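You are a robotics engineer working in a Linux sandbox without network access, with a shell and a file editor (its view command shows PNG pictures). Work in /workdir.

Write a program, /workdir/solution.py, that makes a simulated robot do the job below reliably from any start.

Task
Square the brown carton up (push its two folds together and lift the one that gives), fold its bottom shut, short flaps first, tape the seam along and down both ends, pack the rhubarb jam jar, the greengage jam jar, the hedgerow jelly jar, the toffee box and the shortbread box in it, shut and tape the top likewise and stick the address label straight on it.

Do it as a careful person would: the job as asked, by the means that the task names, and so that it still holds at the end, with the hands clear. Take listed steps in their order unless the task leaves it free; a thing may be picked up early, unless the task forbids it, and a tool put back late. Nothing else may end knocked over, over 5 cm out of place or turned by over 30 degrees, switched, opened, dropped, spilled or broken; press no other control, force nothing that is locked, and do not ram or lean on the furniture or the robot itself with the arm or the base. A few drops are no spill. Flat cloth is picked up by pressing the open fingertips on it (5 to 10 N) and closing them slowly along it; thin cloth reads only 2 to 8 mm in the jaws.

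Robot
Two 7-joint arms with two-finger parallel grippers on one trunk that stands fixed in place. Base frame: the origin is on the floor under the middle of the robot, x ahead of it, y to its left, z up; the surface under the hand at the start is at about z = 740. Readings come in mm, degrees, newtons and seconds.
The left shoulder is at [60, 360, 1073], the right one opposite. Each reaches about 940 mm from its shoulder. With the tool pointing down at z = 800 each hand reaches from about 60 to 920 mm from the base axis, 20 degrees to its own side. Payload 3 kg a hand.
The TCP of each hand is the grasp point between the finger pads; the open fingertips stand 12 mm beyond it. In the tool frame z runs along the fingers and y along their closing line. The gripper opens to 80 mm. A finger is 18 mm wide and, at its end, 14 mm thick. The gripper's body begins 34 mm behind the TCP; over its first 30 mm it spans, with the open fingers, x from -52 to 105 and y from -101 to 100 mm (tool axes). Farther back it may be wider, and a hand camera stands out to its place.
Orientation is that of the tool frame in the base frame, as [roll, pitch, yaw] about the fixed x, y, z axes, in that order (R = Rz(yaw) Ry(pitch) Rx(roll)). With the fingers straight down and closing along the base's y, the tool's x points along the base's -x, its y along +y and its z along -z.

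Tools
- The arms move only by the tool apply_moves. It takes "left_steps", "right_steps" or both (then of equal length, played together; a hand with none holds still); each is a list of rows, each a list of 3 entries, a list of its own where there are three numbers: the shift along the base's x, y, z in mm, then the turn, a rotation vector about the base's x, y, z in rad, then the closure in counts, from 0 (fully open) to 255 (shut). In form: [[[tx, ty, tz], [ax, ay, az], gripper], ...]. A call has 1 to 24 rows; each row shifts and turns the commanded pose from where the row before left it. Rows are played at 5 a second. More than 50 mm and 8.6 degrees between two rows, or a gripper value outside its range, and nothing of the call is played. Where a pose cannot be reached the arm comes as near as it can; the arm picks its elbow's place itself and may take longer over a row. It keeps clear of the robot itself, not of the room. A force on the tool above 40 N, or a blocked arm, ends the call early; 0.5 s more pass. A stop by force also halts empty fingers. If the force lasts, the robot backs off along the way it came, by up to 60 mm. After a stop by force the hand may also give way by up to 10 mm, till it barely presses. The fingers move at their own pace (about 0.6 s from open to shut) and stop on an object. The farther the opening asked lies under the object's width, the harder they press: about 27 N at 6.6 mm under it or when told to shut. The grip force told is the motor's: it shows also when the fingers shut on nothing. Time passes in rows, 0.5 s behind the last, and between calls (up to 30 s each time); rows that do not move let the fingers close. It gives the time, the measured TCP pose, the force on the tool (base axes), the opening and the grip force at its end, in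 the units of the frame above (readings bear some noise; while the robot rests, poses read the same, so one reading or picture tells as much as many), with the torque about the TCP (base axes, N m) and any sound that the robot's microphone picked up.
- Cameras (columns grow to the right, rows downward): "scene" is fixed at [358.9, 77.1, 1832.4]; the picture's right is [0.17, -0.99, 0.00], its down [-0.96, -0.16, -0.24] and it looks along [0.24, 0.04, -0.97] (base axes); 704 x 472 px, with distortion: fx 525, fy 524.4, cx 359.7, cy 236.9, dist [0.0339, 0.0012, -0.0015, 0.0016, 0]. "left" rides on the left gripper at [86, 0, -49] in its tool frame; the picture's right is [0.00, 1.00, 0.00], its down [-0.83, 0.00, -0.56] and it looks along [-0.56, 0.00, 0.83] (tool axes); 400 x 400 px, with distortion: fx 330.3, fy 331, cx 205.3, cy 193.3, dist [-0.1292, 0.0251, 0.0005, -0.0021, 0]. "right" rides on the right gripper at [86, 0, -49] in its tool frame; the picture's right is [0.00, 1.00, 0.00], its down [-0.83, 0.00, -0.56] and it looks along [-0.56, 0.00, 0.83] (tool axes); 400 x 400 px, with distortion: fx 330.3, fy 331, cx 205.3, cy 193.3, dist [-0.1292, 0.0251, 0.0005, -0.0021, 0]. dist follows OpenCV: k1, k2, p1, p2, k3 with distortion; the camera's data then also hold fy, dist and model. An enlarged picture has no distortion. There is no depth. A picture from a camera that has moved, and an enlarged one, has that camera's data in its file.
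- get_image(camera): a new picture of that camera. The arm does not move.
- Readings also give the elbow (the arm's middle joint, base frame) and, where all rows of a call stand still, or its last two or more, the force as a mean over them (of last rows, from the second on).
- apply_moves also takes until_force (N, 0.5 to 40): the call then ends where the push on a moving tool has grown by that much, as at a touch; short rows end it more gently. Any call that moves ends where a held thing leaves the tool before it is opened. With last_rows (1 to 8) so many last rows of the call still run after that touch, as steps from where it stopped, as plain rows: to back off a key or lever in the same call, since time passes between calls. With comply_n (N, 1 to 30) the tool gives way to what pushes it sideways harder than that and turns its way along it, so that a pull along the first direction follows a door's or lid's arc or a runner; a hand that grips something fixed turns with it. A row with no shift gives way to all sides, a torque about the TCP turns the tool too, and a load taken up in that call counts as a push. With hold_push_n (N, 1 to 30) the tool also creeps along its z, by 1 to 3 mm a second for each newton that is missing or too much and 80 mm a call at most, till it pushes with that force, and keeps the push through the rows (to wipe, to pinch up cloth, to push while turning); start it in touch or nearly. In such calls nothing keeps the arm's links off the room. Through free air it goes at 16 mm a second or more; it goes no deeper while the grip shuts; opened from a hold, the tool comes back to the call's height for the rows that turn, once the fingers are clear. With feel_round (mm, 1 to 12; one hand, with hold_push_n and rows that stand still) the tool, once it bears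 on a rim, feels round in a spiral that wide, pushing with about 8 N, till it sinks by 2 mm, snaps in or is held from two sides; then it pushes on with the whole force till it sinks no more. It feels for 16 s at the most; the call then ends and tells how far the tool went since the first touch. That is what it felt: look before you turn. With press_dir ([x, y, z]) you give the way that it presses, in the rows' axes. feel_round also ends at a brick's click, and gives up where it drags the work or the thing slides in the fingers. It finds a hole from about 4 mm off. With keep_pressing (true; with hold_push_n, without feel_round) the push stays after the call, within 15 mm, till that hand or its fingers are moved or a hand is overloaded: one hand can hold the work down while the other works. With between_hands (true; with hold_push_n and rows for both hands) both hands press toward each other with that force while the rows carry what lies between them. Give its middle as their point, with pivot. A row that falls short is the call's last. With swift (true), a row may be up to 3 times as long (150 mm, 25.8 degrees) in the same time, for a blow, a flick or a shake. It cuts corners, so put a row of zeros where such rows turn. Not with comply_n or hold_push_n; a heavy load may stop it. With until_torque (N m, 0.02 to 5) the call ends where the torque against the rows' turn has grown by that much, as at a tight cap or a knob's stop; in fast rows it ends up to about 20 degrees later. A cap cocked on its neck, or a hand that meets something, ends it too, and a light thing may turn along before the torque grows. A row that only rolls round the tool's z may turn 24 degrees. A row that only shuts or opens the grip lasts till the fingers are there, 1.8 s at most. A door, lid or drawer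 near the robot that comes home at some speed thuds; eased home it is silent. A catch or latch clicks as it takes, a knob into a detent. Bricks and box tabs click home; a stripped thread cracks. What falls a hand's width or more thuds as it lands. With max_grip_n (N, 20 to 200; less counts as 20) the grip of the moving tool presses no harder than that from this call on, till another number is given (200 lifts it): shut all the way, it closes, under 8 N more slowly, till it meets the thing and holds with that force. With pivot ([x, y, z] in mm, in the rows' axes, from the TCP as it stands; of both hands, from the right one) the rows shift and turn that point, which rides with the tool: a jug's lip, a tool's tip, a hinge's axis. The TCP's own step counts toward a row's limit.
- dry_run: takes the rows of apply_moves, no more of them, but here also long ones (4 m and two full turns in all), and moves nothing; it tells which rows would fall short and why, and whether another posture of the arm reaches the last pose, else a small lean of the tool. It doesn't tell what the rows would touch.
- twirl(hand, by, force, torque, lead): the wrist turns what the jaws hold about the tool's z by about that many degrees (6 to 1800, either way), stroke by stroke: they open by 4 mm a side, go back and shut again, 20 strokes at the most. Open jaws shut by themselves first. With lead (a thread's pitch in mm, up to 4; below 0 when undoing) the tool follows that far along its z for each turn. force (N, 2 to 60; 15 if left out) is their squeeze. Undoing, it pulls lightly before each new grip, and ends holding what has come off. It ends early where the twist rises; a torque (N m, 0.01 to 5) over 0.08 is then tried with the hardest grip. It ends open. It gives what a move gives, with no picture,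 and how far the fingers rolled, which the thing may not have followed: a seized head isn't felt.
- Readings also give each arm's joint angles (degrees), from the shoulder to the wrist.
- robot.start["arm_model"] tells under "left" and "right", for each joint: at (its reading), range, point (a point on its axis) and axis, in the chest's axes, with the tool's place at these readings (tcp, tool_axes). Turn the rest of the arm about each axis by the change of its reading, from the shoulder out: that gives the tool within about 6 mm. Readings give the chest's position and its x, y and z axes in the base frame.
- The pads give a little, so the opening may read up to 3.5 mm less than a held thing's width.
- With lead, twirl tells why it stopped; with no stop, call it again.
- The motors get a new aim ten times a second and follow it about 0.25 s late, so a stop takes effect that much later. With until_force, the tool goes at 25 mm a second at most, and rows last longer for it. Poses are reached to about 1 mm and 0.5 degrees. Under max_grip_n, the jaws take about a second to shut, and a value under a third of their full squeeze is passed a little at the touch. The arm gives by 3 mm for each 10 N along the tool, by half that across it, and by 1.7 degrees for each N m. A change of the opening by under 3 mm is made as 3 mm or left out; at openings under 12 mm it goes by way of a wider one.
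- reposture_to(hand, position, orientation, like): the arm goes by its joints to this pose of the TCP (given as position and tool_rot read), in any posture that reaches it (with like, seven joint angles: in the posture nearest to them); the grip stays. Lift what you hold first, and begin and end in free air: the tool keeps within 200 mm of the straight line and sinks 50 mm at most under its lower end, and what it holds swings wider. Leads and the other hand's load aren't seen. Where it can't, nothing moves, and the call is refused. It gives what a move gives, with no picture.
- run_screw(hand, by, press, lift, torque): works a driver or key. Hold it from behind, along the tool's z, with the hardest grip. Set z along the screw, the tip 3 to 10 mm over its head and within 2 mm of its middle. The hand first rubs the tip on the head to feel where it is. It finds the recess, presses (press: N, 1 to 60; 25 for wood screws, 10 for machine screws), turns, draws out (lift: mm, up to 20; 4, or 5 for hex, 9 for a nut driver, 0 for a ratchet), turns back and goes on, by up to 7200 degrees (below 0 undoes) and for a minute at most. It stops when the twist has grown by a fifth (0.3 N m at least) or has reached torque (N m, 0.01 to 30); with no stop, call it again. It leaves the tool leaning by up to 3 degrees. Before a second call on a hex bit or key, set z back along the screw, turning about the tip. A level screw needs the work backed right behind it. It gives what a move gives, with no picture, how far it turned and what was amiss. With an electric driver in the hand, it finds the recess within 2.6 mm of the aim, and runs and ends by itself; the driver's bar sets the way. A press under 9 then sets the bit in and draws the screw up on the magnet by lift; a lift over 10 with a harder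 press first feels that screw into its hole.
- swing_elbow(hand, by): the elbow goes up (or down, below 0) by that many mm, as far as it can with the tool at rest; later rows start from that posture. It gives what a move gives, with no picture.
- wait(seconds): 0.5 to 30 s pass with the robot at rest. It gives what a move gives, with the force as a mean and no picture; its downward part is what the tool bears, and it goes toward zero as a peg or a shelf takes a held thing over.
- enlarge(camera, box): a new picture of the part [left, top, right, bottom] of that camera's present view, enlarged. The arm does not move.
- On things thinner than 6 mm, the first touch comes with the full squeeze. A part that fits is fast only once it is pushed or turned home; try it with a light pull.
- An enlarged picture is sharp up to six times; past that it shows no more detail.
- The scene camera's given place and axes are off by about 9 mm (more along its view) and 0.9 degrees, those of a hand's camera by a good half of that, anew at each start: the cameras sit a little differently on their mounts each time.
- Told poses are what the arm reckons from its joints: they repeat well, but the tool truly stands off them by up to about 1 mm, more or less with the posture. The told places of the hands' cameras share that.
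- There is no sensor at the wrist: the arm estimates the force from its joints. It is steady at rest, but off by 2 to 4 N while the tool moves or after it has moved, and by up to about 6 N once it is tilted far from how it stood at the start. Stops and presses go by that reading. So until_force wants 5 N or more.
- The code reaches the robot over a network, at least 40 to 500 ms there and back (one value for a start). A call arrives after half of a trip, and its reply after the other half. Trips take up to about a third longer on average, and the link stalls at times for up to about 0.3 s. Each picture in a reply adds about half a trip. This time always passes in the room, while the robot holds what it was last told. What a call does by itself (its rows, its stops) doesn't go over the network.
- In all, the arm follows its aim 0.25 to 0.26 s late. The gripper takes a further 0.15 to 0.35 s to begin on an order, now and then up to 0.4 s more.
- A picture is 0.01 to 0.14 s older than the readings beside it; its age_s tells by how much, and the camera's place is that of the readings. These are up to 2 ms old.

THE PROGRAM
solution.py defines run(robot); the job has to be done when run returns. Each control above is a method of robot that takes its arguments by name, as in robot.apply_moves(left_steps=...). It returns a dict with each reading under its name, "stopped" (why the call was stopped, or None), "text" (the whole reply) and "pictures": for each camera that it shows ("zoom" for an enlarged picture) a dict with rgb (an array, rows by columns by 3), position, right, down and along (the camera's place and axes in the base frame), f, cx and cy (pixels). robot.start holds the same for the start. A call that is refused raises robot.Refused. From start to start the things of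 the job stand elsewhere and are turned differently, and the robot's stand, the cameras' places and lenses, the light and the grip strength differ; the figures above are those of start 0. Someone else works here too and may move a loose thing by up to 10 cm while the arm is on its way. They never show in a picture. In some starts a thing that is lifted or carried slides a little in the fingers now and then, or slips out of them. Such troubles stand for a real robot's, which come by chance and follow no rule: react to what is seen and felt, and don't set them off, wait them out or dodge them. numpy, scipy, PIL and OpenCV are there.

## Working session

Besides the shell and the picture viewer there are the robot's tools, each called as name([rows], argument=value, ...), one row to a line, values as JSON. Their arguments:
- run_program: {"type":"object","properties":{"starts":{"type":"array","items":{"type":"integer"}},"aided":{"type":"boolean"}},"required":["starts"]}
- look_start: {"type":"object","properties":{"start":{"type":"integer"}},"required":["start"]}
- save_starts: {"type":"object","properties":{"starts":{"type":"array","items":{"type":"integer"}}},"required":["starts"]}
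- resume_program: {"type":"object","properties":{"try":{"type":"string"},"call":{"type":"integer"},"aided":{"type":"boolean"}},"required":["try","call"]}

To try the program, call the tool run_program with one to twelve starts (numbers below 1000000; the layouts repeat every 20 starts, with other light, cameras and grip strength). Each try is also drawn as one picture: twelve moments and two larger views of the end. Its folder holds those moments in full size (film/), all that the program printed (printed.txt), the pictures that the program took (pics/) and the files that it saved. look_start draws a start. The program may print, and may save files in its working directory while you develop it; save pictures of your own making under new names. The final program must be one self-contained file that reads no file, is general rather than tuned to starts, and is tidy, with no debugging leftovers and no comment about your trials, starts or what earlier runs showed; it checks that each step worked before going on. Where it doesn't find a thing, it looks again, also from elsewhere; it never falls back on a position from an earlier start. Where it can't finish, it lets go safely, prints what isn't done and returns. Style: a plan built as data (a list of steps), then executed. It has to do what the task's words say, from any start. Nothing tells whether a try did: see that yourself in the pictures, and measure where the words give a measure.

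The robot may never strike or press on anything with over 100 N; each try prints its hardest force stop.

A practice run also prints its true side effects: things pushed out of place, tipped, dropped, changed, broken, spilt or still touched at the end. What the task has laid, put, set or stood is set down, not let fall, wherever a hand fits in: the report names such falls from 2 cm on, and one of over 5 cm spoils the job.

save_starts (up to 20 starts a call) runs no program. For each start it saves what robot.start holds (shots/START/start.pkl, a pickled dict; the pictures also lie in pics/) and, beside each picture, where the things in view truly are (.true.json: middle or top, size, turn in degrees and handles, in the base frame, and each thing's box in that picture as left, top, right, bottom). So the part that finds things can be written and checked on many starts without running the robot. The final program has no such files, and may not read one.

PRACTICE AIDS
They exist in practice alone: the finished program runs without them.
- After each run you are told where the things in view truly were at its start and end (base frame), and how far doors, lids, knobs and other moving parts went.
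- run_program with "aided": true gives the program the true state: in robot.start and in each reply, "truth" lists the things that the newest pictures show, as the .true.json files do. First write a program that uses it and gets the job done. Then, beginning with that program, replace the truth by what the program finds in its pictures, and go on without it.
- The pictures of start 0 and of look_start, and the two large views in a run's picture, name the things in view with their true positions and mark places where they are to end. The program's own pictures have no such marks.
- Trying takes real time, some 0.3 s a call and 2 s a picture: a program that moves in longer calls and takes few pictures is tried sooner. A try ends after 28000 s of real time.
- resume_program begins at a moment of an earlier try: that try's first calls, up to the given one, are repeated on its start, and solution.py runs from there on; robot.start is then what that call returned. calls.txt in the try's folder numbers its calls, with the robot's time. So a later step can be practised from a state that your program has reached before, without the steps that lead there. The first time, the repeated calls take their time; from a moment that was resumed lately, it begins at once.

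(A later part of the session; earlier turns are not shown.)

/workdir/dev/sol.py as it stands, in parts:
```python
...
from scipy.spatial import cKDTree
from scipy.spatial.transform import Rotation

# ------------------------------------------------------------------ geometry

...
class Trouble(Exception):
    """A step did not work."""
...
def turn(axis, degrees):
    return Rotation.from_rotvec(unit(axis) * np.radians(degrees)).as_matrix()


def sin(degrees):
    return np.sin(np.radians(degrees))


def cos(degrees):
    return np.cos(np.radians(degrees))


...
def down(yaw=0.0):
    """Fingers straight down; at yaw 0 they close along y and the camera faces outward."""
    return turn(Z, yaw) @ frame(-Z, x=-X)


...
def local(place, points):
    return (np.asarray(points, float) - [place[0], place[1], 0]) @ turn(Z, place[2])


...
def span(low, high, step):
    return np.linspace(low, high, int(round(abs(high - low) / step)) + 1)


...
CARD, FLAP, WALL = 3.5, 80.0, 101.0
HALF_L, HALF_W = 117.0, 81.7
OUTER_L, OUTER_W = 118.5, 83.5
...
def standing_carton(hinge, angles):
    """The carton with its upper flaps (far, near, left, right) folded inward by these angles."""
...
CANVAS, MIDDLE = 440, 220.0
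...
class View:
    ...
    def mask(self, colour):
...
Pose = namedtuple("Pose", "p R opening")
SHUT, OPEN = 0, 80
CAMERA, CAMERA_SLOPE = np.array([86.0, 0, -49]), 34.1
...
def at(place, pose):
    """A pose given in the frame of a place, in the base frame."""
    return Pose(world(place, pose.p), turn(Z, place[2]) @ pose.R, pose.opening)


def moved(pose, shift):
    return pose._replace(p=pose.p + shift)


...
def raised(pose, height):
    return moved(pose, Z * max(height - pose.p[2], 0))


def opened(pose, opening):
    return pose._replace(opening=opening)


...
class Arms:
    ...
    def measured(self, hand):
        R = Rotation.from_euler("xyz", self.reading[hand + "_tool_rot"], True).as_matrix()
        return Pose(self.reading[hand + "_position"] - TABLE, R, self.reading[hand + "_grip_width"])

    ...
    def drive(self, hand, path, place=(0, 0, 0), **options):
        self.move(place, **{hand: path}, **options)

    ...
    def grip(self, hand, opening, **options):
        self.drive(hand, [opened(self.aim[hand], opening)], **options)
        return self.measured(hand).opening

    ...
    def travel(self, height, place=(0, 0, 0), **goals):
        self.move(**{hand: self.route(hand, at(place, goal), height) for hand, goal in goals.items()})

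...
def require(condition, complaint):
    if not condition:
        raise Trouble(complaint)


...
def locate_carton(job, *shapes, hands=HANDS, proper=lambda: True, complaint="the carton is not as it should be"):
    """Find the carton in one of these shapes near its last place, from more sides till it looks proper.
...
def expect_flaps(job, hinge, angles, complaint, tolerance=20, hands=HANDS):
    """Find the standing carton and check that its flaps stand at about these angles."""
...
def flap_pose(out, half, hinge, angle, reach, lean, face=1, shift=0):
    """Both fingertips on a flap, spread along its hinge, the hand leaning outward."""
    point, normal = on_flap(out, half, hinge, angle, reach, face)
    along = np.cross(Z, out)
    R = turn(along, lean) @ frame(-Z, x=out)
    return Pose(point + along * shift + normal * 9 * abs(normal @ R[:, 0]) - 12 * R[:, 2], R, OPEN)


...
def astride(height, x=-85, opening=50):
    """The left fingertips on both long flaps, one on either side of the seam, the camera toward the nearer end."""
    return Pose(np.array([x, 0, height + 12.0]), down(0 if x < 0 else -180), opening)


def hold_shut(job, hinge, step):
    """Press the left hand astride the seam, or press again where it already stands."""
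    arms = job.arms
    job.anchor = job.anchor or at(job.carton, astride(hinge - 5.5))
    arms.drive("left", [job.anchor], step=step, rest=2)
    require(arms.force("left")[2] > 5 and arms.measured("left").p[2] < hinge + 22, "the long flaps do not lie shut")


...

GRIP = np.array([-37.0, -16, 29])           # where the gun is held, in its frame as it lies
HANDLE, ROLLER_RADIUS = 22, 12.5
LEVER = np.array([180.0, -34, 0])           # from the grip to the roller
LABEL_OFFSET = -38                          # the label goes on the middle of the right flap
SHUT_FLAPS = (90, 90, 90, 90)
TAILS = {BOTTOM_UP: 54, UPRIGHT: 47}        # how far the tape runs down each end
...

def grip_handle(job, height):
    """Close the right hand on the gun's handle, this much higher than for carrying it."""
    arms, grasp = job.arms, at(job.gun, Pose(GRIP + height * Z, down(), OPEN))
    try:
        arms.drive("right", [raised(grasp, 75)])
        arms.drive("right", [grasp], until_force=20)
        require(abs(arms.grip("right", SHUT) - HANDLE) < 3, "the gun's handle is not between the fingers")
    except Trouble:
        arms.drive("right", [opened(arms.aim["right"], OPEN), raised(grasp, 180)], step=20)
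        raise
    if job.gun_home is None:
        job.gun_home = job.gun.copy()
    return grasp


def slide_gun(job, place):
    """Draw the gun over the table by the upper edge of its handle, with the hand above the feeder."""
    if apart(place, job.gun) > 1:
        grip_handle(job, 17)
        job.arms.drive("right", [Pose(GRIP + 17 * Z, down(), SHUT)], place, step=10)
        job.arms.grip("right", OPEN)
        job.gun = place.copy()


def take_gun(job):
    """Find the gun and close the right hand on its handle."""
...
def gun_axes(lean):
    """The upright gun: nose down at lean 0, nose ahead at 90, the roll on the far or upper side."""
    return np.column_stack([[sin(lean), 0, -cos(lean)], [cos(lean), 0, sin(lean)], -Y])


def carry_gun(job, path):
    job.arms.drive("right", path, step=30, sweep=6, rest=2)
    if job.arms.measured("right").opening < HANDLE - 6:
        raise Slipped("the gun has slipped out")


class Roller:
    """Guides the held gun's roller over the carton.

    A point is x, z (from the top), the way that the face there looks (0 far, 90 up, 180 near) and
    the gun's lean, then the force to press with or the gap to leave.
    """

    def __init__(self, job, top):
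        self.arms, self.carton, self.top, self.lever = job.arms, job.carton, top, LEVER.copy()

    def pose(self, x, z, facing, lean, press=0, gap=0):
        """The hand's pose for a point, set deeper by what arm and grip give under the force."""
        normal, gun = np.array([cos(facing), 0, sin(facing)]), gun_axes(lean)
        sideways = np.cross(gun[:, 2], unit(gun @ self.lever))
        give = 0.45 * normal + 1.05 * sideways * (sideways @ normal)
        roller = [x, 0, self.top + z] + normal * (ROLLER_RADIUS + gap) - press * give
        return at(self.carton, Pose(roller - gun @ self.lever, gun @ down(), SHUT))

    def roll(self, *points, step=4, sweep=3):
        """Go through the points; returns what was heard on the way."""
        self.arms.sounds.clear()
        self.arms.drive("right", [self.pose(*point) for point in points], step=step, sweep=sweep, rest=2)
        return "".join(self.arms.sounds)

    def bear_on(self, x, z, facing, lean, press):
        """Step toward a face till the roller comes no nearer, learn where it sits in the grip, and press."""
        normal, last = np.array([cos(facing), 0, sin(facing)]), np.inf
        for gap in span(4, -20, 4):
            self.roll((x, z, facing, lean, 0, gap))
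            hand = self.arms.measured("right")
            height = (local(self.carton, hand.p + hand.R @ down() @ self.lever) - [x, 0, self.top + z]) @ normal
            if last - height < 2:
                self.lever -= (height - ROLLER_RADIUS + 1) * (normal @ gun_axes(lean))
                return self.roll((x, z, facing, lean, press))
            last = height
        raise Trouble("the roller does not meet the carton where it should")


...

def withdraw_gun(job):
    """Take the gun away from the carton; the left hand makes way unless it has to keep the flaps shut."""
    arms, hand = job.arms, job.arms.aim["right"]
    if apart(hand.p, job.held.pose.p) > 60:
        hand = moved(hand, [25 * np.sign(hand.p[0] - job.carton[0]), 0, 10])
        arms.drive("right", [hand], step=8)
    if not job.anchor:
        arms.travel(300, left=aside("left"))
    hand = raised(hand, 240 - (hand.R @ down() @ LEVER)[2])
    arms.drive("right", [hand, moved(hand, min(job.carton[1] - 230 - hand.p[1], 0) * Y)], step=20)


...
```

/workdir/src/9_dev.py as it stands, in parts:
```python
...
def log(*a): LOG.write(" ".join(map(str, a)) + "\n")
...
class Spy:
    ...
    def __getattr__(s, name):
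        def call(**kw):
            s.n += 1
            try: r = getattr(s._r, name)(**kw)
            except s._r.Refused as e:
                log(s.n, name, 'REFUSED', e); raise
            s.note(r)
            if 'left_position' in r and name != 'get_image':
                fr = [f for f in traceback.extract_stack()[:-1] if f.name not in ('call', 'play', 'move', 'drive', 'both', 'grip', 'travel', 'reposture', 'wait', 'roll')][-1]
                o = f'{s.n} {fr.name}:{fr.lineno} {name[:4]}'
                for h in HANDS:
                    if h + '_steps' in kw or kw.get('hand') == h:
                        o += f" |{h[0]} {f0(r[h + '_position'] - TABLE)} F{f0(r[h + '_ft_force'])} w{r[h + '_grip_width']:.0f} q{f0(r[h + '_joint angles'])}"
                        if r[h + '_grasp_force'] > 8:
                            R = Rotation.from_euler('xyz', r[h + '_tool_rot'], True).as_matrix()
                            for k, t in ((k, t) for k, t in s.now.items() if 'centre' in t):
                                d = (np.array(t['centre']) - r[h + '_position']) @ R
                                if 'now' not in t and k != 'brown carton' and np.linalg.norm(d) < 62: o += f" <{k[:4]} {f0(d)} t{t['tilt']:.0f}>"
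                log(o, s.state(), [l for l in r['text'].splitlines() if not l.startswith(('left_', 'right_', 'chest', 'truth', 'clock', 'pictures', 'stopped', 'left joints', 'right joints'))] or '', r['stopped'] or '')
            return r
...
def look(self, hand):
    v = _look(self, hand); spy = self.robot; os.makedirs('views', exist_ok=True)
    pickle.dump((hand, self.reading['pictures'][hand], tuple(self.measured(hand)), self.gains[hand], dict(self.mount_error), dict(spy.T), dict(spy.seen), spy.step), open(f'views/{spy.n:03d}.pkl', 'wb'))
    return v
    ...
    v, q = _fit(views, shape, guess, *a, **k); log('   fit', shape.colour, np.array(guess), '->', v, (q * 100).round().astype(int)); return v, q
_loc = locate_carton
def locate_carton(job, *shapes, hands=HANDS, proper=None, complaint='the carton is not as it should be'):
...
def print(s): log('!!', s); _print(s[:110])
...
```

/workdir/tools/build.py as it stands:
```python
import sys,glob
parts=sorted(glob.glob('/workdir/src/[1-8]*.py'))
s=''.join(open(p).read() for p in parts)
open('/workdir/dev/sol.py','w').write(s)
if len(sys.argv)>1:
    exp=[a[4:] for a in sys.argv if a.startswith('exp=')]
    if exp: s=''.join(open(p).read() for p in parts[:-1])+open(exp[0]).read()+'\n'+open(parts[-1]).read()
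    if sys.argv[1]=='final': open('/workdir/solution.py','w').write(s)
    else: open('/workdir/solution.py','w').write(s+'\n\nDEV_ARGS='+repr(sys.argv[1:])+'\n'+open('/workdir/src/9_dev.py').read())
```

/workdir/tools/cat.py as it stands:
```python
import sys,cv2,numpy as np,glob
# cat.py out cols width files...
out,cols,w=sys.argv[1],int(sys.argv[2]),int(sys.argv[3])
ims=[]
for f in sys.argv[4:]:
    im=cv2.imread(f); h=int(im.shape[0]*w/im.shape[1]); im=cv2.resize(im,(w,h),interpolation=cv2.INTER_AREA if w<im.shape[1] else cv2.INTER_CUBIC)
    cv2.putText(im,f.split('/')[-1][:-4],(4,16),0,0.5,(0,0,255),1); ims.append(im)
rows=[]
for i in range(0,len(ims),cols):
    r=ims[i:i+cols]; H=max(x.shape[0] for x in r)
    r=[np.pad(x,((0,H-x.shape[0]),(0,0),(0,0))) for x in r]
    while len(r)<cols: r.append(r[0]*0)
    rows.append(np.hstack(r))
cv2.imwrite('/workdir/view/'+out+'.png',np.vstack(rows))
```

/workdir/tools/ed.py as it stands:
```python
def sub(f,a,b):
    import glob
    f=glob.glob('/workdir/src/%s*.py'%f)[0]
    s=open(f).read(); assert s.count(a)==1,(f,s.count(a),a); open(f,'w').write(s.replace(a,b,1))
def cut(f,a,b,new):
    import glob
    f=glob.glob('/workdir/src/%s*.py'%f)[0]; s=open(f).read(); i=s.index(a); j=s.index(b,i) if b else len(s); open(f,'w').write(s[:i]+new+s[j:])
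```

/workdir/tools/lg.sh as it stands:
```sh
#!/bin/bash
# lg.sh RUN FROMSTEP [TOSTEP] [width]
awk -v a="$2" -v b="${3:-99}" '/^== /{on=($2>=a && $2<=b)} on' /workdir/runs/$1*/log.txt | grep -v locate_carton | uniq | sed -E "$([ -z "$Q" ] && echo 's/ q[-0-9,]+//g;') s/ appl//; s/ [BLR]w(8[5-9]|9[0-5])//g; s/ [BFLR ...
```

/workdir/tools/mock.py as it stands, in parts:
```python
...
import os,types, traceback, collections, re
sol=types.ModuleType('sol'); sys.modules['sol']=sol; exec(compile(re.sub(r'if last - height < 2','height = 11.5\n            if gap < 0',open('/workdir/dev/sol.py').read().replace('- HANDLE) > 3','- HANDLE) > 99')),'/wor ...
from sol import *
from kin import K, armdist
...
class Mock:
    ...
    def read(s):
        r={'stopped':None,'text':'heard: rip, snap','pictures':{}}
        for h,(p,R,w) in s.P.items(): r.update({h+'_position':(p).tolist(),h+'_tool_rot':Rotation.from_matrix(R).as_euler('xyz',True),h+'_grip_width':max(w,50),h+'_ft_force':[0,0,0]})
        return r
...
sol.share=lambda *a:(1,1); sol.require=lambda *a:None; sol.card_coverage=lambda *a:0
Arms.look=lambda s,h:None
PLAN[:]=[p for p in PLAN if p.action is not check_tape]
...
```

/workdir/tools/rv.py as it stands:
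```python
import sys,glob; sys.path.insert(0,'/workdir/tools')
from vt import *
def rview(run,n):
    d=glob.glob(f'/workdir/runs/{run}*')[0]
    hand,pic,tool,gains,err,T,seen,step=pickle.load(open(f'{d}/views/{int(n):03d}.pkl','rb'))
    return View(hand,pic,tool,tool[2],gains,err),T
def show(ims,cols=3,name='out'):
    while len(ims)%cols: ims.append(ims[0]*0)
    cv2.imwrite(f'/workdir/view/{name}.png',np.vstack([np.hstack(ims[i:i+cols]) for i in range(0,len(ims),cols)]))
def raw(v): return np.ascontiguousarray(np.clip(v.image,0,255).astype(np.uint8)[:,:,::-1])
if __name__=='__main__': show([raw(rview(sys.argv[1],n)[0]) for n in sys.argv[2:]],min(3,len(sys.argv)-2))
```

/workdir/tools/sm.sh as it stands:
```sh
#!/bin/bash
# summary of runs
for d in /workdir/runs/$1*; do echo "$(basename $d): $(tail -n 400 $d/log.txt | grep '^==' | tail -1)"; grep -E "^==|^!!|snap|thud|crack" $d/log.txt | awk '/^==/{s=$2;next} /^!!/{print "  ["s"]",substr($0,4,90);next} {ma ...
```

```bash
cd /workdir && cp -r src src_bak_2110 && python3 - <<'EOF'
import sys; sys.path.insert(0,'tools')
from ed import *
sub('70','GRIP = np.array([-37.0, -16, 29])           # where the gun is held, in its frame as it lies','GRIP = np.array([-28.0, -16, 29])           # where the gun is held, right behind the roll, in its frame as it lies')
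sub('70','LEVER = np.array([180.0, -34, 0])','LEVER = np.array([171.0, -34, 0])')
cut('70','def grip_handle','def slide_gun','''def grip_handle(job, height):
    """Close the right hand on the gun's handle, this much higher than for carrying it."""
    arms, grasp = job.arms, Pose(GRIP + height * Z, down(), OPEN)
    behind = moved(grasp, -9 * X)
    try:
        arms.drive("right", [raised(behind, 75)], job.gun)
        arms.drive("right", [behind], job.gun, until_force=20)
        arms.drive("right", [opened(grasp, HANDLE + 10)], job.gun, step=3)
        require(abs(arms.grip("right", SHUT) - HANDLE) < 3, "the gun's handle is not between the fingers")
    except Trouble:
        release_gun(job)
        raise
    if job.gun_home is None:
        job.gun_home = job.gun.copy()
    return at(job.gun, grasp)


def release_gun(job):
    """Open the right hand, draw it back from the roll and lift it."""
    hand = opened(job.arms.aim["right"], OPEN)
    clear = moved(hand, 6 * hand.R[:, 0])
    job.arms.drive("right", [hand, clear, raised(clear, 180)], step=20)


''')
sub('70','''        job.arms.grip("right", OPEN)
        job.gun = place.copy()''','''        release_gun(job)
        job.gun = place.copy()''')
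sub('70','''    arms.grip("right", OPEN)
    slide_gun(job, job.gun_home)
    arms.drive("right", [raised(arms.aim["right"], 180)])
''','''    release_gun(job)
    slide_gun(job, job.gun_home)
''')
cut('70','    def bear_on','def withdraw_gun','''    def feel(self, x, z, facing, lean):
        """Step toward a face till the roller lags behind its aim, and learn from that where it sits in the grip."""
        normal, lags = np.array([cos(facing), 0, sin(facing)]), []
        for gap in span(6, -18, 3):
            self.roll((x, z, facing, lean, 0, gap))
            hand = self.arms.measured("right")
            height = (local(self.carton, hand.p + hand.R @ down() @ self.lever) - [x, 0, self.top + z]) @ normal
            lags.append(height - gap)
            if lags[-1] - min(lags) > 2:
                self.lever -= (height - ROLLER_RADIUS + 1) * (normal @ gun_axes(lean))
                return
        raise Trouble("the roller does not meet the carton where it should")


def start_tape(roller, tail, press):
    """Press the tape's end on the far wall and roll it up the wall, over the edge and onto the seam."""
    roller.feel(OUTER_L, -tail, 0, 3)
    heard = roller.roll((OUTER_L, -tail, 0, 3, press), (OUTER_L, 26 - tail, 0, 3, press + 1))
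    require("rip" in heard, "the tape does not take on the far end")
    roller.roll((OUTER_L, -8, 0, 3, press + 2), step=6)
    roller.roll((OUTER_L, -6, 0, 3, 0, 1), *((OUTER_L, 0, facing, 0, 0, 2) for facing in (0, 30, 60, 90)),
                (108, 0, 90, 0, 0, 6))
    roller.feel(108, 0, 90, 0)
    require("rip" in roller.roll((108, 0, 90, 0, 10), (40, 0, 90, 0, 10), step=5), "the tape does not unroll")


def follow_seam(roller):
    """Roll on along the seam, leaning the gun back, and round the near edge without pressing on it."""
    heard = roller.roll((-30, 0, 90, 20, 10), (-105, 0, 90, 62, 6), step=8)
    require("rip" in heard, "the tape does not unroll along the seam")
    roller.roll((-114, 0, 90, 65, 6), (-115, 0, 115, 68, 4), (-117, -2, 140, 70, 1), (-OUTER_L, -4, 160, 72, 0, 1),
                (-OUTER_L, -6, 180, 75, 0, 1.5), (-OUTER_L, -12, 180, 75, 0, 6))


def end_tape(roller, tail):
    """Roll the tape down the near wall, tip the gun till its blade cuts, and take the gun off."""
    roller.feel(-OUTER_L, -12, 180, 75)
    roller.roll((-OUTER_L, -12, 180, 75, 11), (-OUTER_L, -tail, 180, 72, 12), step=5)
    cut = False
    for lean in (42, 36, 30):
        heard = roller.roll((-OUTER_L, -tail, 180, lean, 7), step=6, sweep=2)
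        cut |= "snap" in heard
        if cut and not heard.endswith("rip"):
            break
    require(cut, "the blade does not cut the tape")
    roller.roll((-OUTER_L, -tail, 180, lean, 0, 35), step=6)
    roller.roll((-OUTER_L, -20, 180, 45, 0, 45), (-OUTER_L, 90, 180, 45, 0, 45), step=10)


def tape_seam(job, attempt, hinge):
    """Tape the far end, the seam and the near end, while the left hand holds the carton wherever the gun is not."""
    arms, top, tail = job.arms, hinge + CARD / 2, TAILS[hinge]
    if not job.anchor:
        locate_carton(job, standing_carton(hinge, SHUT_FLAPS))
        arms.travel(hinge + 130, job.carton, left=astride(hinge + 85), right=Pose(np.array([0, -300, 330.0]), down(70), OPEN))
    hold_shut(job, hinge, 4)
    expect_flaps(job, hinge, SHUT_FLAPS, "the flaps are not shut", hands=["right"])
    take_gun(job)
    carton, roller = job.carton, Roller(job, top)
    lifted = opened(moved(arms.aim["right"], 100 * Z), SHUT)
    carry_gun(job, [lifted, Pose(raised(lifted, 280).p + 30 * Y, gun_axes(90) @ down(), SHUT),
                    at(carton, Pose(np.array([160, -225, top + 200]), gun_axes(20) @ down(), SHUT)),
                    roller.pose(OUTER_L, 40, 0, 3, gap=18), roller.pose(OUTER_L, -tail, 0, 3, gap=12)])
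    start_tape(roller, tail, 11 + attempt)

    edge, job.anchor = flap_pose(Y, HALF_W, hinge, 90, 18, 50), None
    arms.drive("left", [astride(top + 18), moved(astride(top + 48), 60 * Y),
                        Pose(np.array([-40, 140, top + 70]), down(-90), OPEN), moved(edge, 30 * Z), moved(edge, 3 * Z)],
               carton, step=20)
    arms.drive("left", [moved(edge, -7 * Z)], carton, step=3, rest=2)
    follow_seam(roller)

    arms.drive("left", [moved(edge, 35 * Z), astride(top + 40, 70, 70), astride(top + 4, 70, 70)], carton, step=20)
    arms.drive("left", [astride(top - 10, 70, 70)], carton, step=3, rest=2)
    end_tape(roller, tail)
    arms.drive("left", [astride(top + 50, 70, 70), Pose(np.array([0, 260, top + 160]), down(-45), OPEN)], carton, step=20)


''')
EOF
tools/lg.sh 071_start50 11 11 200 | sed -n 44,75p; Q=1 tools/lg.sh 071_start50 11 11 230 | grep -A6 "does not meet" | head -30
```

```text
227 carry_gun:1377 |r 732,80,305 F-2,-4,-3 w22 <red -40,17,4 t95> (542,164,871 y-180.0 t90) 
228 bear_on:1408 |r 725,80,304 F-1,-4,-4 w22 <red -40,16,4 t95> (542,164,871 y-180.0 t90) 
229 bear_on:1408 |r 721,80,304 F-0,-3,-3 w22 <red -40,17,3 t95> (542,164,871 y-180.0 t90) 
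230 bear_on:1408 |r 718,80,304 F3,-3,-3 w22 <red -40,17,4 t95> (542,164,871 y-180.0 t90) 
231 bear_on:1413 |r 712,79,306 F4,-3,-4 w22 <red -39,18,3 t95> (542,164,871 y-180.0 t90) 
232 tape_seam:1423 |r 713,79,351 F2,-3,-4 w22 <red -39,18,4 t95> (542,164,871 y-180.0 t90) 
233 tape_seam:1424 |r 685,80,378 F1,-4,-1 w22 <red -40,17,4 t95> (542,163,871 y-180.0 t90) 
234 bear_on:1408 |r 683,80,378 F1,-4,-2 w22 <red -40,17,4 t95> (542,163,871 y-180.0 t90) 
235 bear_on:1408 |r 683,80,377 F2,-4,5 w22 <red -40,17,3 t95> (542,163,871 y-180.0 t90) ['heard: rip'] 
236 bear_on:1413 |r 684,80,377 F-0,-3,9 w22 <red -40,17,3 t95> (542,163,871 y-180.0 t90) 
237 tape_seam:1426 |r 617,80,377 F2,-2,10 w22 <red -40,17,4 t95> (542,163,871 y-180.0 t90) ['heard: rip, rip'] 
238 tape_seam:1430 |l 525,180,238 F-1,-1,-0 w80 (542,164,871 y-180.0 t90) 
239 tape_seam:1430 |l 540,154,202 F-1,-1,-0 w80 (542,164,871 y-180.0 t90) 
240 tape_seam:1433 |l 542,155,198 F-0,-1,22 w80 (542,164,871 y-180.0 t90) 
241 tape_seam:1435 |r 433,84,363 F0,-2,12 w23 <red -38,19,3 t94> (542,166,871 y-180.0 t90) Ft2 ['heard: rip, rip, rip'] 
242 tape_seam:1435 |r 286,85,305 F-1,-2,1 w22 <red -39,18,3 t92> (542,166,871 y-180.0 t90) Ft2 ['heard: rip, rip, rip'] 
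243 tape_seam:1436 |r 236,86,252 F-1,-3,-2 w22 <red -39,17,3 t91> (542,166,871 y-180.0 t90) Ft2 ['heard: rip'] 
244 tape_seam:1438 |l 609,81,200 F-2,-0,-1 w70 (542,165,871 y-180.0 t90) 
245 tape_seam:1439 |l 609,79,196 F-7,1,18 w70 (542,164,871 y-180.0 t90) 
246 bear_on:1408 |r 236,86,253 F-1,-3,-3 w22 <red -39,17,3 t91> (542,164,871 y-180.0 t90) 
247 bear_on:1408 |r 239,86,252 F-2,-3,-2 w22 <red -40,17,3 t91> (542,164,871 y-180.0 t90) 
248 bear_on:1408 |r 244,86,252 F-2,-3,-3 w22 <red -39,17,3 t91> (542,164,871 y-180.0 t90) 
249 bear_on:1408 |r 246,86,252 F-7,-3,-2 w22 <red -39,17,2 t91> (543,164,872 y-180.0 t90) ['heard: rip'] 
250 bear_on:1413 |r 247,86,256 F-5,-2,-4 w22 <red -40,16,3 t91> (543,164,872 y-180.0 t90) 
251 tape_seam:1441 |r 251,86,223 F-7,-4,-2 w22 <red -40,16,2 t91> (542,164,872 y-180.0 t90) ['heard: rip'] 
252 tape_seam:1445 |r 321,85,291 F-2,-3,-3 w23 <red -41,15,3 t93> (542,164,871 y-180.0 t90) ['heard: snap'] 
253 tape_seam:1451 |r 277,86,288 F0,-2,-3 w23 <red -41,15,2 t93> (542,164,871 y-180.0 t90) 
254 tape_seam:1452 |r 259,86,427 F-0,-2,-3 w23 <red -41,14,2 t93> (542,163,871 y-180.0 t90) 
255 tape_seam:1453 |l 541,341,344 F-2,-0,1 w80 (542,165,871 y-180.0 t90) 
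 est [540.1 81.9 -0.5]
== 11 tape the bottom @274 t=658 AGAIN
 fit card [540.6 82.3 -0.2 90. 90. 90. 90. ] -> [540.3 82.2 -0.4 80.2 102.4 85.7 89.4] [87 59]
!! tape the bottom: the roller does not meet the carton where it should
430 withdraw_gun:1461 |r 242,87,260 F0,-2,-3 w25 q14,-9,44,161,147,72,-57 <red -38,11,1 t91> (544,162,871 y-180.0 t90) 
431 withdraw_gun:1463 |l 450,400,372 F-1,-1,-1 w80 q-10,-29,4,142,2,68,-53 (544,163,871 y-180.0 t90) 
432 withdraw_gun:1465 |r 243,-41,318 F-0,-2,-3 w25 q91,-59,-55,174,120,27,-68 <red -37,12,1 t90> (544,163,871 y-180.0 t90) ["right hand out of reach, approached as far as the arm can: row 10 (row 10: the arm would meet the robot's
433 withdraw_gun:1461 |r 243,-42,318 F0,-3,-4 w25 q91,-59,-55,174,120,27,-68 <red -38,12,1 t90> (544,163,871 y-180.0 t90) ["right hand out of reach, approached as far as the arm can: row 1 (row 1: the arm would meet the robot's bo
434 withdraw_gun:1461 |r 243,-42,318 F0,-3,-4 w25 q91,-59,-55,174,120,27,-68 <red -38,12,1 t90> (544,163,871 y-180.0 t90) ["right hand out of reach, approached as far as the arm can: row 1 (row 1: the arm would meet the robot's bo
 est [541.8 83.2 -1. ]
```

```bash
cd /workdir && tools/sm.sh 071_start50; grep -n "^==" runs/071_start50/log.txt | tail -8; awk '/== 11 tape the bottom @274/{f=1} f' runs/071_start50/log.txt | grep -v "locate_carton\|fit \|flaps" | sed -E 's/ q[-0-9,]+//g; s/ appl//; s/ [BLR]w(8[5-9]|9[0-5])//g; s/ [BFLR]b(89|90|91)//g; s/ +/ /g' | grep -E "heard|^==|^!!|tape \[" | cut -c1-170 | head -40; grep -c . runs/071_start50/log.txt; grep " tape \[" runs/071_start50/log.txt
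```

```text
071_start50: == 11 tape the bottom @388 t=902 AGAIN
  [11] tape the bottom: the tape does not unroll
  [13] check the bottom tape: the tape does not run the whole way
  [13] check the bottom tape: the tape does not run the whole way
  [11] tape the bottom: the tape does not unroll
  [11] tape the bottom: the roller does not meet the carton where it should
  [11] 432 withdraw_gun:1465 snap
  [11] Not done: tape the bottom; put the tape gun back; check the bottom tape; turn the carton u
239:== 11 tape the bottom @212 t=516 AGAIN
285:== 12 put the tape gun back @255 t=624 
293:== 13 check the bottom tape @261 t=637 
312:== 11 tape the bottom @274 t=658 AGAIN
367:== 12 put the tape gun back @326 t=781 
375:== 13 check the bottom tape @332 t=794 AGAIN
394:== 11 tape the bottom @345 t=814 AGAIN
441:== 11 tape the bottom @388 t=902 AGAIN
== 11 tape the bottom @274 t=658 AGAIN
306 bear_on:1408 |r 683,81,375 F1,-4,1 w22 <red -38,17,0 t91> (542,164,871 y-180.0 t90) ['heard: rip'] 
309 tape_seam:1426 |r 618,82,375 F2,-3,10 w22 <red -38,18,0 t90> (542,164,871 y-180.0 t90) ['heard: rip, rip'] 
313 tape_seam:1435 |r 436,85,360 F-0,-3,11 w23 <red -36,20,-1 t90> (542,165,871 y-180.0 t90) ['heard: rip, rip, rip'] 
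314 tape_seam:1435 |r 291,86,304 F0,-3,-0 w22 <red -37,19,-1 t90> (542,164,871 y-180.0 t90) ['heard: rip, rip'] 
315 tape_seam:1436 |r 242,87,251 F1,-3,-0 w22 <red -37,17,-1 t90> (542,164,871 y-180.0 t90) ['heard: rip'] 
320 bear_on:1408 |r 248,86,251 F-6,-3,-2 w22 <red -38,17,-1 t90> (543,163,872 y-180.0 t90) ['heard: rip'] 
322 tape_seam:1441 |r 258,86,222 F-7,-3,-2 w23 <red -37,15,-1 t90> (543,163,872 y-180.0 t90) ['heard: rip'] 
323 tape_seam:1445 |r 325,87,288 F-1,-2,-4 w23 <red -38,14,-1 t90> (543,163,871 y180.0 t90) ['heard: snap'] 
== 12 put the tape gun back @326 t=781 
== 13 check the bottom tape @332 t=794 AGAIN
 tape [60 61 58 57 58 55 51 49 47 46 42 35]
 tape [81 85 82 85 86 85 81]
 tape [31 36 43 48 51 53 57 59 59 60 59 53]
 tape [6 3 0 3 3 3 5]
!! check the bottom tape: the tape does not run the whole way
== 11 tape the bottom @345 t=814 AGAIN
!! tape the bottom: the tape does not unroll
== 11 tape the bottom @388 t=902 AGAIN
411 bear_on:1408 |r 685,80,375 F1,-2,4 w22 <red -38,17,3 t94> (544,163,871 y-180.0 t90) ['heard: rip'] 
414 tape_seam:1426 |r 619,82,375 F2,-4,13 w22 <red -38,17,3 t94> (544,163,871 y-180.0 t90) ['heard: rip, rip'] 
418 tape_seam:1435 |r 438,84,360 F-0,-2,12 w23 <red -35,20,3 t93> (544,163,871 y-180.0 t90) ['heard: rip, rip, rip'] 
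419 tape_seam:1435 |r 292,86,303 F-1,-1,2 w22 <red -37,18,2 t91> (544,163,871 y-180.0 t90) ['heard: rip, rip'] 
425 bear_on:1408 |r 250,87,250 F-8,-2,-3 w22 <red -37,17,1 t91> (544,162,872 y-180.0 t90) ['heard: rip'] 
426 bear_on:1408 |r 253,87,250 F-8,-1,-2 w22 <red -37,16,2 t91> (545,162,872 y-180.0 t90) ['heard: rip'] 
!! tape the bottom: the roller does not meet the carton where it should
432 withdraw_gun:1465 |r 243,-41,318 F-0,-2,-3 w25 <red -37,12,1 t90> (544,163,871 y-180.0 t90) ["right hand out of reach, approached as far as the arm can: row 10 (row 1
492
   tape [58 59 58 58 57 53 52 49 46 44 42 34]
   tape [94 91 82 83 87 83 79]
   tape [31 39 42 47 53 54 57 58 58 62 62 59]
   tape [5 0 2 2 3 4 7]
   tape [60 61 58 57 58 55 51 49 47 46 42 35]
   tape [81 85 82 85 86 85 81]
   tape [31 36 43 48 51 53 57 59 59 60 59 53]
   tape [6 3 0 3 3 3 5]
```

```bash
cd /workdir && python3 - <<'EOF'
import sys; sys.path.insert(0,'tools')
from ed import *
sub('70','''    arms.drive("right", [hand, moved(hand, min(job.carton[1] - 230 - hand.p[1], 0) * Y)], step=20)''',
'''    beside_it = [max(hand.p[0], job.carton[0] - 60), min(hand.p[1], job.carton[1] - 230), hand.p[2]]
    arms.drive("right", [hand, hand._replace(p=np.array(beside_it))], step=20)''')
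sub('70','(-105, 0, 90, 62, 6), step=8)','(-105, 0, 90, 62, 7.5), step=8)')
sub('70','(-114, 0, 90, 65, 6)','(-114, 0, 90, 65, 7)')
s=open('tools/mock.py').read()
s=s.replace("re.sub(r'if last - height < 2','height = 11.5\\n            if gap < 0',","re.sub(r'if lags\\[-1\\] - min\\(lags\\) > 2','height = 11.5\\n            if gap < 0',")
open('tools/mock.py','w').write(s)
s=open('src/9_dev.py').read()
s=s.replace('''w{r[h + '_grip_width']:.0f} q''','''w{r[h + '_grip_width']:.0f}{('g%.0f' % r[h + '_grasp_force']) if r[h + '_grasp_force'] > 8 else ''} q''')
open('src/9_dev.py','w').write(s)
EOF
awk '/== 11 tape the bottom @345/{f=1} f' runs/071_start50/log.txt | grep -o "<red[^>]*>" | sed -n 1,5p; python3 tools/build.py && timeout 500 python3 tools/mock.py; python3 tools/build.py tries=3 until=14 from=071_start50:11
```

```text
<red  -38,17,-1 t0>
<red  -38,17,3 t92>
<red  -38,17,3 t95>
<red  -38,17,2 t95>
<red  -38,17,3 t95>
[573.  33.   0.] [540. 110.   0.] 296 calls
   fold_long_bottom_flaps:1231 err 0 arms (137, 'body', 'w7') 
   hold_shut:1219 err 0 arms (109, 'w7', 'body') 
   start_tape:1440 err 0 arms (108, 'w7', 'body') 
   tape_seam:1483 err 0 arms (108, 'w7', 'body') 
   spread_flaps:1261 err 0 arms (100, 'fore', 'w7') 
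   spread_flaps:1263 err 0 arms (106, 'fore', 'w7') 
   spread_flaps:1264 err 0 arms (114, 'fore', 'w7') 
   fold_long_top_flaps:1308 err 0 arms (135, 'body', 'w6') 
   fold_long_top_flaps:1310 err 0 arms (113, 'w7', 'body') 
   fold_long_top_flaps:1311 err 0 arms (113, 'w7', 'body') 
   fold_long_top_flaps:1313 err 0 arms (108, 'w7', 'body') 
[600. 141.   0.] [572 110   0] 296 calls
   fold_long_bottom_flaps:1231 err 0 arms (137, 'body', 'w7') 
   hold_shut:1219 err 0 arms (109, 'w7', 'body') 
   start_tape:1440 err 0 arms (108, 'w7', 'body') 
   tape_seam:1483 err 0 arms (108, 'w7', 'body') 
   spread_flaps:1261 err 0 arms (99, 'fore', 'w7') 
   spread_flaps:1263 err 0 arms (104, 'fore', 'w7') 
   spread_flaps:1264 err 0 arms (112, 'fore', 'w7') 
   fold_long_top_flaps:1308 err 0 arms (133, 'body', 'w6') 
   fold_long_top_flaps:1310 err 0 arms (113, 'w7', 'body') 
   fold_long_top_flaps:1311 err 0 arms (113, 'w7', 'body') 
   fold_long_top_flaps:1313 err 0 arms (108, 'w7', 'body') 
[500.   2.   0.] [500. 107.   0.] 320 calls
   fold_long_bottom_flaps:1231 err 0 arms (137, 'body', 'w7') 
   hold_shut:1219 err 0 arms (109, 'w7', 'body') 
   start_tape:1440 err 0 arms (108, 'w7', 'body') 
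   tape_seam:1483 err 0 arms (108, 'w7', 'body') 
   spread_flaps:1261 err 0 arms (103, 'fore', 'w7') 
   spread_flaps:1263 err 0 arms (110, 'fore', 'w7') 
   spread_flaps:1264 err 0 arms (116, 'fore', 'w7') 
   fold_long_top_flaps:1308 err 0 arms (136, 'body', 'fore') 
   fold_long_top_flaps:1310 err 0 arms (113, 'w7', 'body') 
   fold_long_top_flaps:1311 err 0 arms (113, 'w7', 'body') 
   fold_long_top_flaps:1313 err 0 arms (108, 'w7', 'body') 
[500. 187.   0.] [525. 143.   0.] 320 calls
   fold_long_bottom_flaps:1231 err 0 arms (137, 'body', 'w7') 
   hold_shut:1219 err 0 arms (109, 'w7', 'body') 
   start_tape:1440 err 0 arms (108, 'w7', 'body') 
   tape_seam:1483 err 0 arms (108, 'w7', 'body') 
   spread_flaps:1261 err 0 arms (88, 'fore', 'w7') 
   spread_flaps:1263 err 0 arms (95, 'fore', 'w7') 
   spread_flaps:1264 err 0 arms (100, 'fore', 'w7') 
   fold_long_top_flaps:1308 err 0 arms (134, 'body', 'w6') 
   fold_long_top_flaps:1310 err 0 arms (113, 'w7', 'body') 
   fold_long_top_flaps:1311 err 0 arms (113, 'w7', 'body') 
   fold_long_top_flaps:1313 err 0 arms (108, 'w7', 'body') 
[600. -29.   0.] [572.  76.   0.] 296 calls
   fold_long_bottom_flaps:1231 err 0 arms (137, 'body', 'w7') 
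   hold_shut:1219 err 0 arms (109, 'w7', 'body') 
   start_tape:1440 err 0 arms (108, 'w7', 'body') 
   tape_seam:1483 err 0 arms (108, 'w7', 'body') 
   spread_flaps:1261 err 0 arms (111, 'fore', 'w7') 
   spread_flaps:1263 err 0 arms (116, 'fore', 'w7') 
   spread_flaps:1264 err 0 arms (125, 'fore', 'w7') 
   fold_long_top_flaps:1308 err 0 arms (134, 'body', 'w6') 
   fold_long_top_flaps:1310 err 0 arms (113, 'w7', 'body') 
   fold_long_top_flaps:1311 err 0 arms (113, 'w7', 'body') 
   fold_long_top_flaps:1313 err 0 arms (108, 'w7', 'body') 
```

```bash
cd /workdir && cat tools/vt.py | head -20; cat > tools/drooptest.py <<'EOF'
import sys; sys.path.insert(0,'/workdir/tools')
from rv import *
from scipy.stats import theilslopes
def droop(view):
    rows = np.arange(40, 280, 2)
    labels = cv2.connectedComponents(np.uint8(view.mask("red")[rows]))[1]
    handle = labels == np.bincount(labels[labels > 0]).argmax()
    widths = CANVAS - handle[:, ::-1].argmax(1) - handle.argmax(1)
    slope, width = theilslopes(widths, rows - MIDDLE, method='joint')[:2]
    res = np.abs(widths - width - slope * (rows - MIDDLE))
    return 90 - CAMERA_SLOPE - np.degrees(np.arctan2(-width / slope, view.focal)), np.percentile(res,[50,80]), width, view.mount_error['right'][3:]
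for n in sys.argv[2:]:
    v,T=rview(sys.argv[1],n); print(n, droop(v), T['red tape gun']['tilt'])
EOF
python3 tools/drooptest.py 073 186 188 191 193 210; rm -f view/out.png; python3 tools/cat.py out 4 400 $(for s in 0 1 2 3 4 5 6 7 8 9 10 11 12 13 14 15; do ls shots/$s/pics/*scene.png; done)
```

```text
import sys,pickle,time; sys.path.insert(0,'/workdir/dev')
from sol import *
np.set_printoptions(precision=1,suppress=True,linewidth=200)
def load(s):
    D=lambda n:pickle.load(open(f'/workdir/data/{s}/{n}.pkl','rb'))
    err={h:np.zeros(6) for h in HANDS}; W={h:white_balance(D(f'survey_{h}0')[0]['rgb']) for h in HANDS}
    T=D('truth0')
    def V(n):
        p,tt,r=D(n); h='right' if 'right' in n or n in('gun1','label0') else 'left'
        for t in tt: T[t['name'].replace('brown carton ','')]=t
        return View(h,p,(r[h+'_position']-TABLE,Rotation.from_euler('xyz',r[h+'_tool_rot'],True).as_matrix()),r[h+'_grip_width'],W[h],err)
    return V,T,err
def draw(v,shape,vals,k=1):
    im=np.ascontiguousarray(np.clip(v.image*(.6+.4*v.clear[...,None]),0,255).astype(np.uint8))
    mix,sp,nr=outline(v,[world(vals,s) for s in shape.solids(*vals[3:])],shape.rim,None)
    of=edge_offsets(v,shape.colour,sp,nr,2.5); im=cv2.resize(im,None,fx=k,fy=k,interpolation=cv2.INTER_CUBIC)
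    for p,o in zip(sp,of): cv2.circle(im,tuple(np.int32((p+.5)*k)),1,(0,255,0) if abs(o)<1 else (255,0,0) if np.isnan(o) else (0,0,255),-1)
    return im[:,:,::-1]
186 (np.float64(2.0123099667687043), array([0.4, 0.6]), np.float64(139.30769230769232), array([-0.1,  0.1, -0.1])) 0
188 (np.float64(2.9786588993898206), array([0.3, 0.6]), np.float64(140.0), array([-0.1,  0.1, -0.1])) 1
191 (np.float64(1.5288097612003497), array([0.8, 1.3]), np.float64(145.90642201834862), array([-0.1,  0.1, -0.1])) 91
193 (np.float64(1.656002481978426), array([0.8, 1.3]), np.float64(145.95454545454544), array([-0.1,  0.1, -0.1])) 90
210 (np.float64(1.563137285421142), array([0.4, 0.8]), np.float64(146.45454545454544), array([-0.1,  0.1, -0.1])) 90
```

View /workdir/view/out.png

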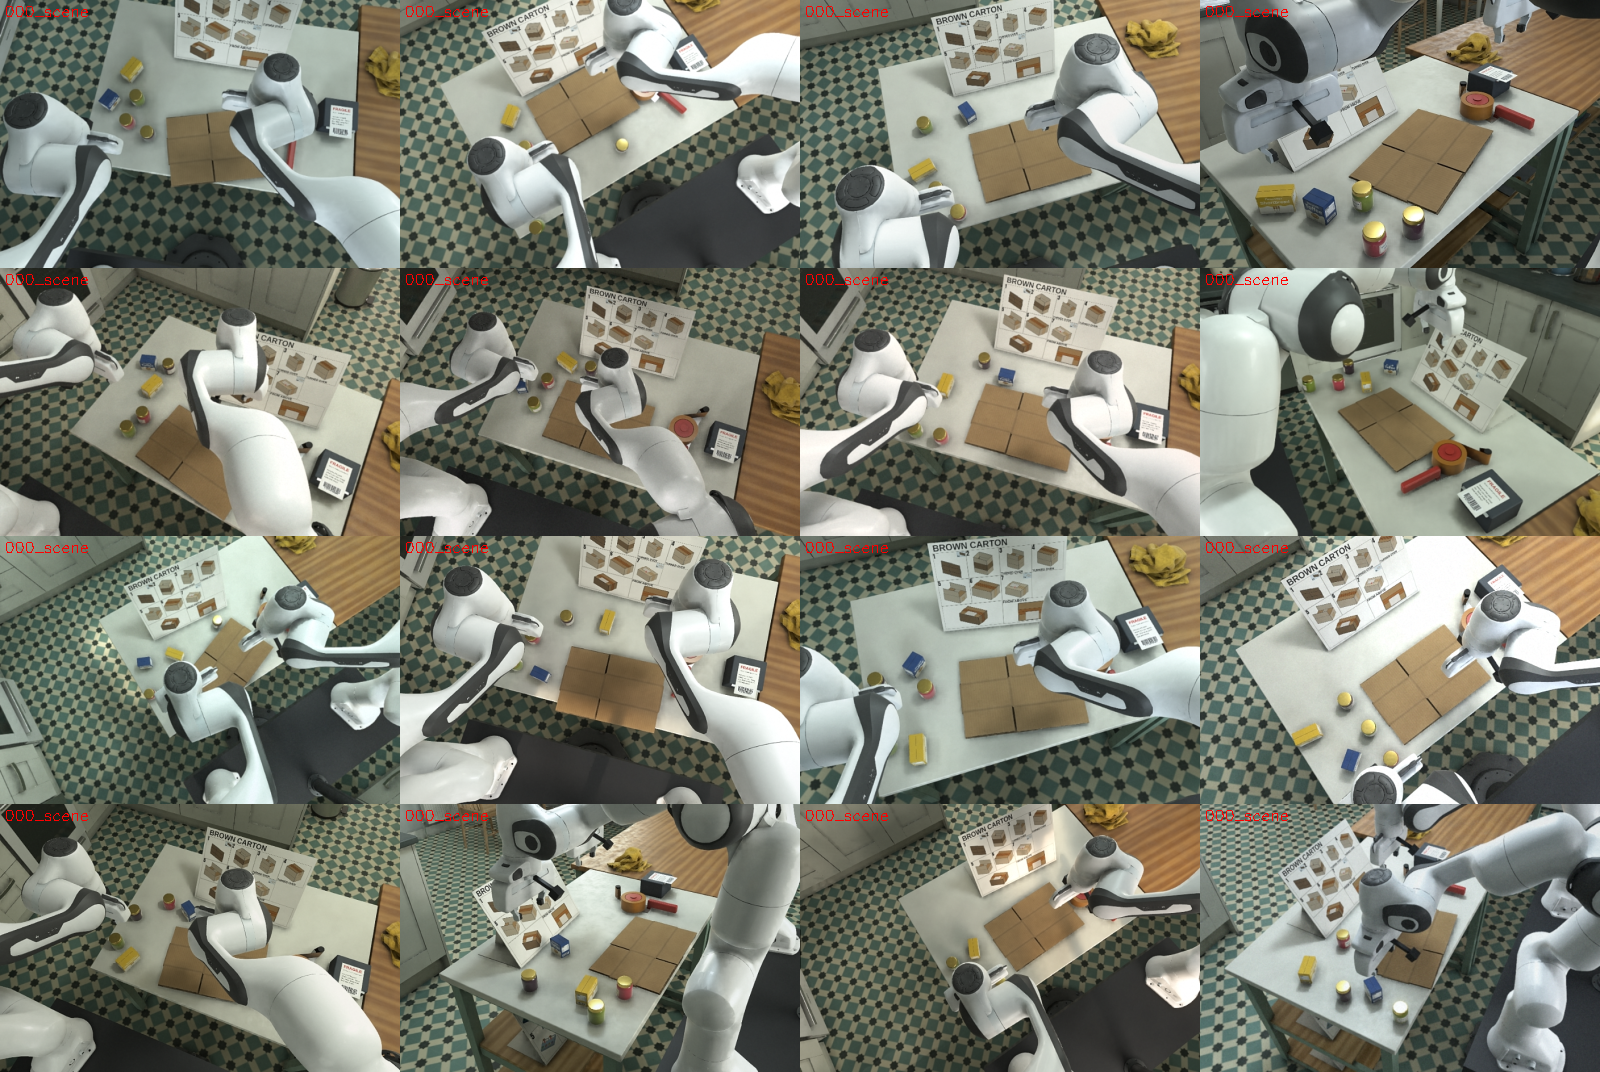

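```bash
cd /workdir && python3 - <<'EOF'
import sys; sys.path.insert(0,'tools')
from ed import *
sub('10','from scipy.spatial.transform import Rotation\n','from scipy.spatial.transform import Rotation\nfrom scipy.stats import theilslopes\n')
sub('70','''class Roller:''','''def droop(view):
    """How far the held gun's nose has sunk in the fingers, from where its handle's edges would meet in the picture."""
    rows = np.arange(40, 280, 2)
    count, labels = cv2.connectedComponents(np.uint8(view.mask("red")[rows]))
    require(count > 1, "the gun's handle is not in sight")
    handle = labels == np.bincount(labels[labels > 0]).argmax()
    widths = CANVAS - handle[:, ::-1].argmax(1) - handle.argmax(1)
    slope, width = theilslopes(widths, rows - MIDDLE)[:2]
    return 90 - CAMERA_SLOPE - np.degrees(np.arctan2(width, -slope * view.focal))


class Roller:''')
sub('70','''        self.arms, self.carton, self.top, self.lever = job.arms, job.carton, top, LEVER.copy()
''','''        self.arms, self.carton, self.top = job.arms, job.carton, top
        self.lever, self.grip = LEVER.copy(), down()

    def allow_for_droop(self):
        angle = droop(self.arms.look("right"))
        require(abs(angle) < 12, "the gun has turned in the fingers")
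        self.grip = turn(Y, -angle) @ down()
''')
sub('70','Pose(roller - gun @ self.lever, gun @ down(), SHUT)','Pose(roller - gun @ self.lever, gun @ self.grip, SHUT)')
sub('70','hand.p + hand.R @ down() @ self.lever) - [x','hand.p + hand.R @ self.grip.T @ self.lever) - [x')
sub('70','''    start_tape(roller, tail, 11 + attempt)''','''    roller.allow_for_droop()
    start_tape(roller, tail, 11 + attempt)''')
s=open('src/9_dev.py').read()
s=s.replace("_loc = locate_carton","_droop = droop\ndef droop(v):\n    a = _droop(v); log('   droop %.1f' % a); return a\n_loc = locate_carton")
open('src/9_dev.py','w').write(s)
s=open('tools/mock.py').read()
s=s.replace("Arms.look=lambda s,h:None","Arms.look=lambda s,h:None; sol.droop=lambda v:float(os.environ.get('D',0))")
open('tools/mock.py','w').write(s)
s=open('tools/drooptest.py').read()
s=s[:s.index('from scipy')]+s[s.index('for n in'):]
open('tools/drooptest.py','w').write(s)
EOF
python3 tools/build.py && python3 tools/drooptest.py 073 186 188 191 193 210; D=11 N=3 python3 tools/mock.py | grep -E "calls|tape|seam|feel|gun"; python3 tools/build.py tries=3 until=14 from=071_start50:11
```

```text
186 1.9296238747874668 0
188 2.8881108883068194 1
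191 1.3840022023712422 91
193 1.537882990358952 90
210 1.7238044478483943 90
[573.  33.   0.] [540. 110.   0.] 296 calls
   feel:1438 err 6 arms (165, 'w7', 'body') ('right', array([ 19.,  -5.,  45., 158., 161.,  63., -64.]))
   start_tape:1458 err 0 arms (107, 'w7', 'body') 
   tape_seam:1502 err 0 arms (107, 'w7', 'body') 
   follow_seam:1465 err 6 arms (288, 'fore', 'body') ('right', array([ 17.,  -6.,  47., 158., 161.,  63., -64.]))
[600. 141.   0.] [572 110   0] 296 calls
   start_tape:1458 err 0 arms (107, 'w7', 'body') 
   tape_seam:1502 err 0 arms (107, 'w7', 'body') 
[500.   2.   0.] [500. 107.   0.] 320 calls
   feel:1438 err 27 arms (165, 'w7', 'body') ('right', array([ 56.,  -7.,  13., 161., 161.,  62., -69.]))
   start_tape:1458 err 0 arms (107, 'w7', 'body') 
   tape_seam:1502 err 0 arms (107, 'w7', 'body') 
   follow_seam:1465 err 28 arms (290, 'fore', 'body') ('right', array([ 50.,  -7.,  20., 161., 161.,  62., -68.]))
   end_tape:1472 err 18 arms (267, 'w6', 'body') ('right', array([ 74.,  -6.,  -6., 160., 161.,  61., -70.]))
   end_tape:1475 err 12 arms (161, 'w6', 'body') ('right', array([ 78.,  -1., -12., 159., 161.,  65., -65.]))
   end_tape:1481 err 3 arms (189, 'fore', 'body') ('right', array([-53.,  31., 117., 154., 161.,  36., -61.]))
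```

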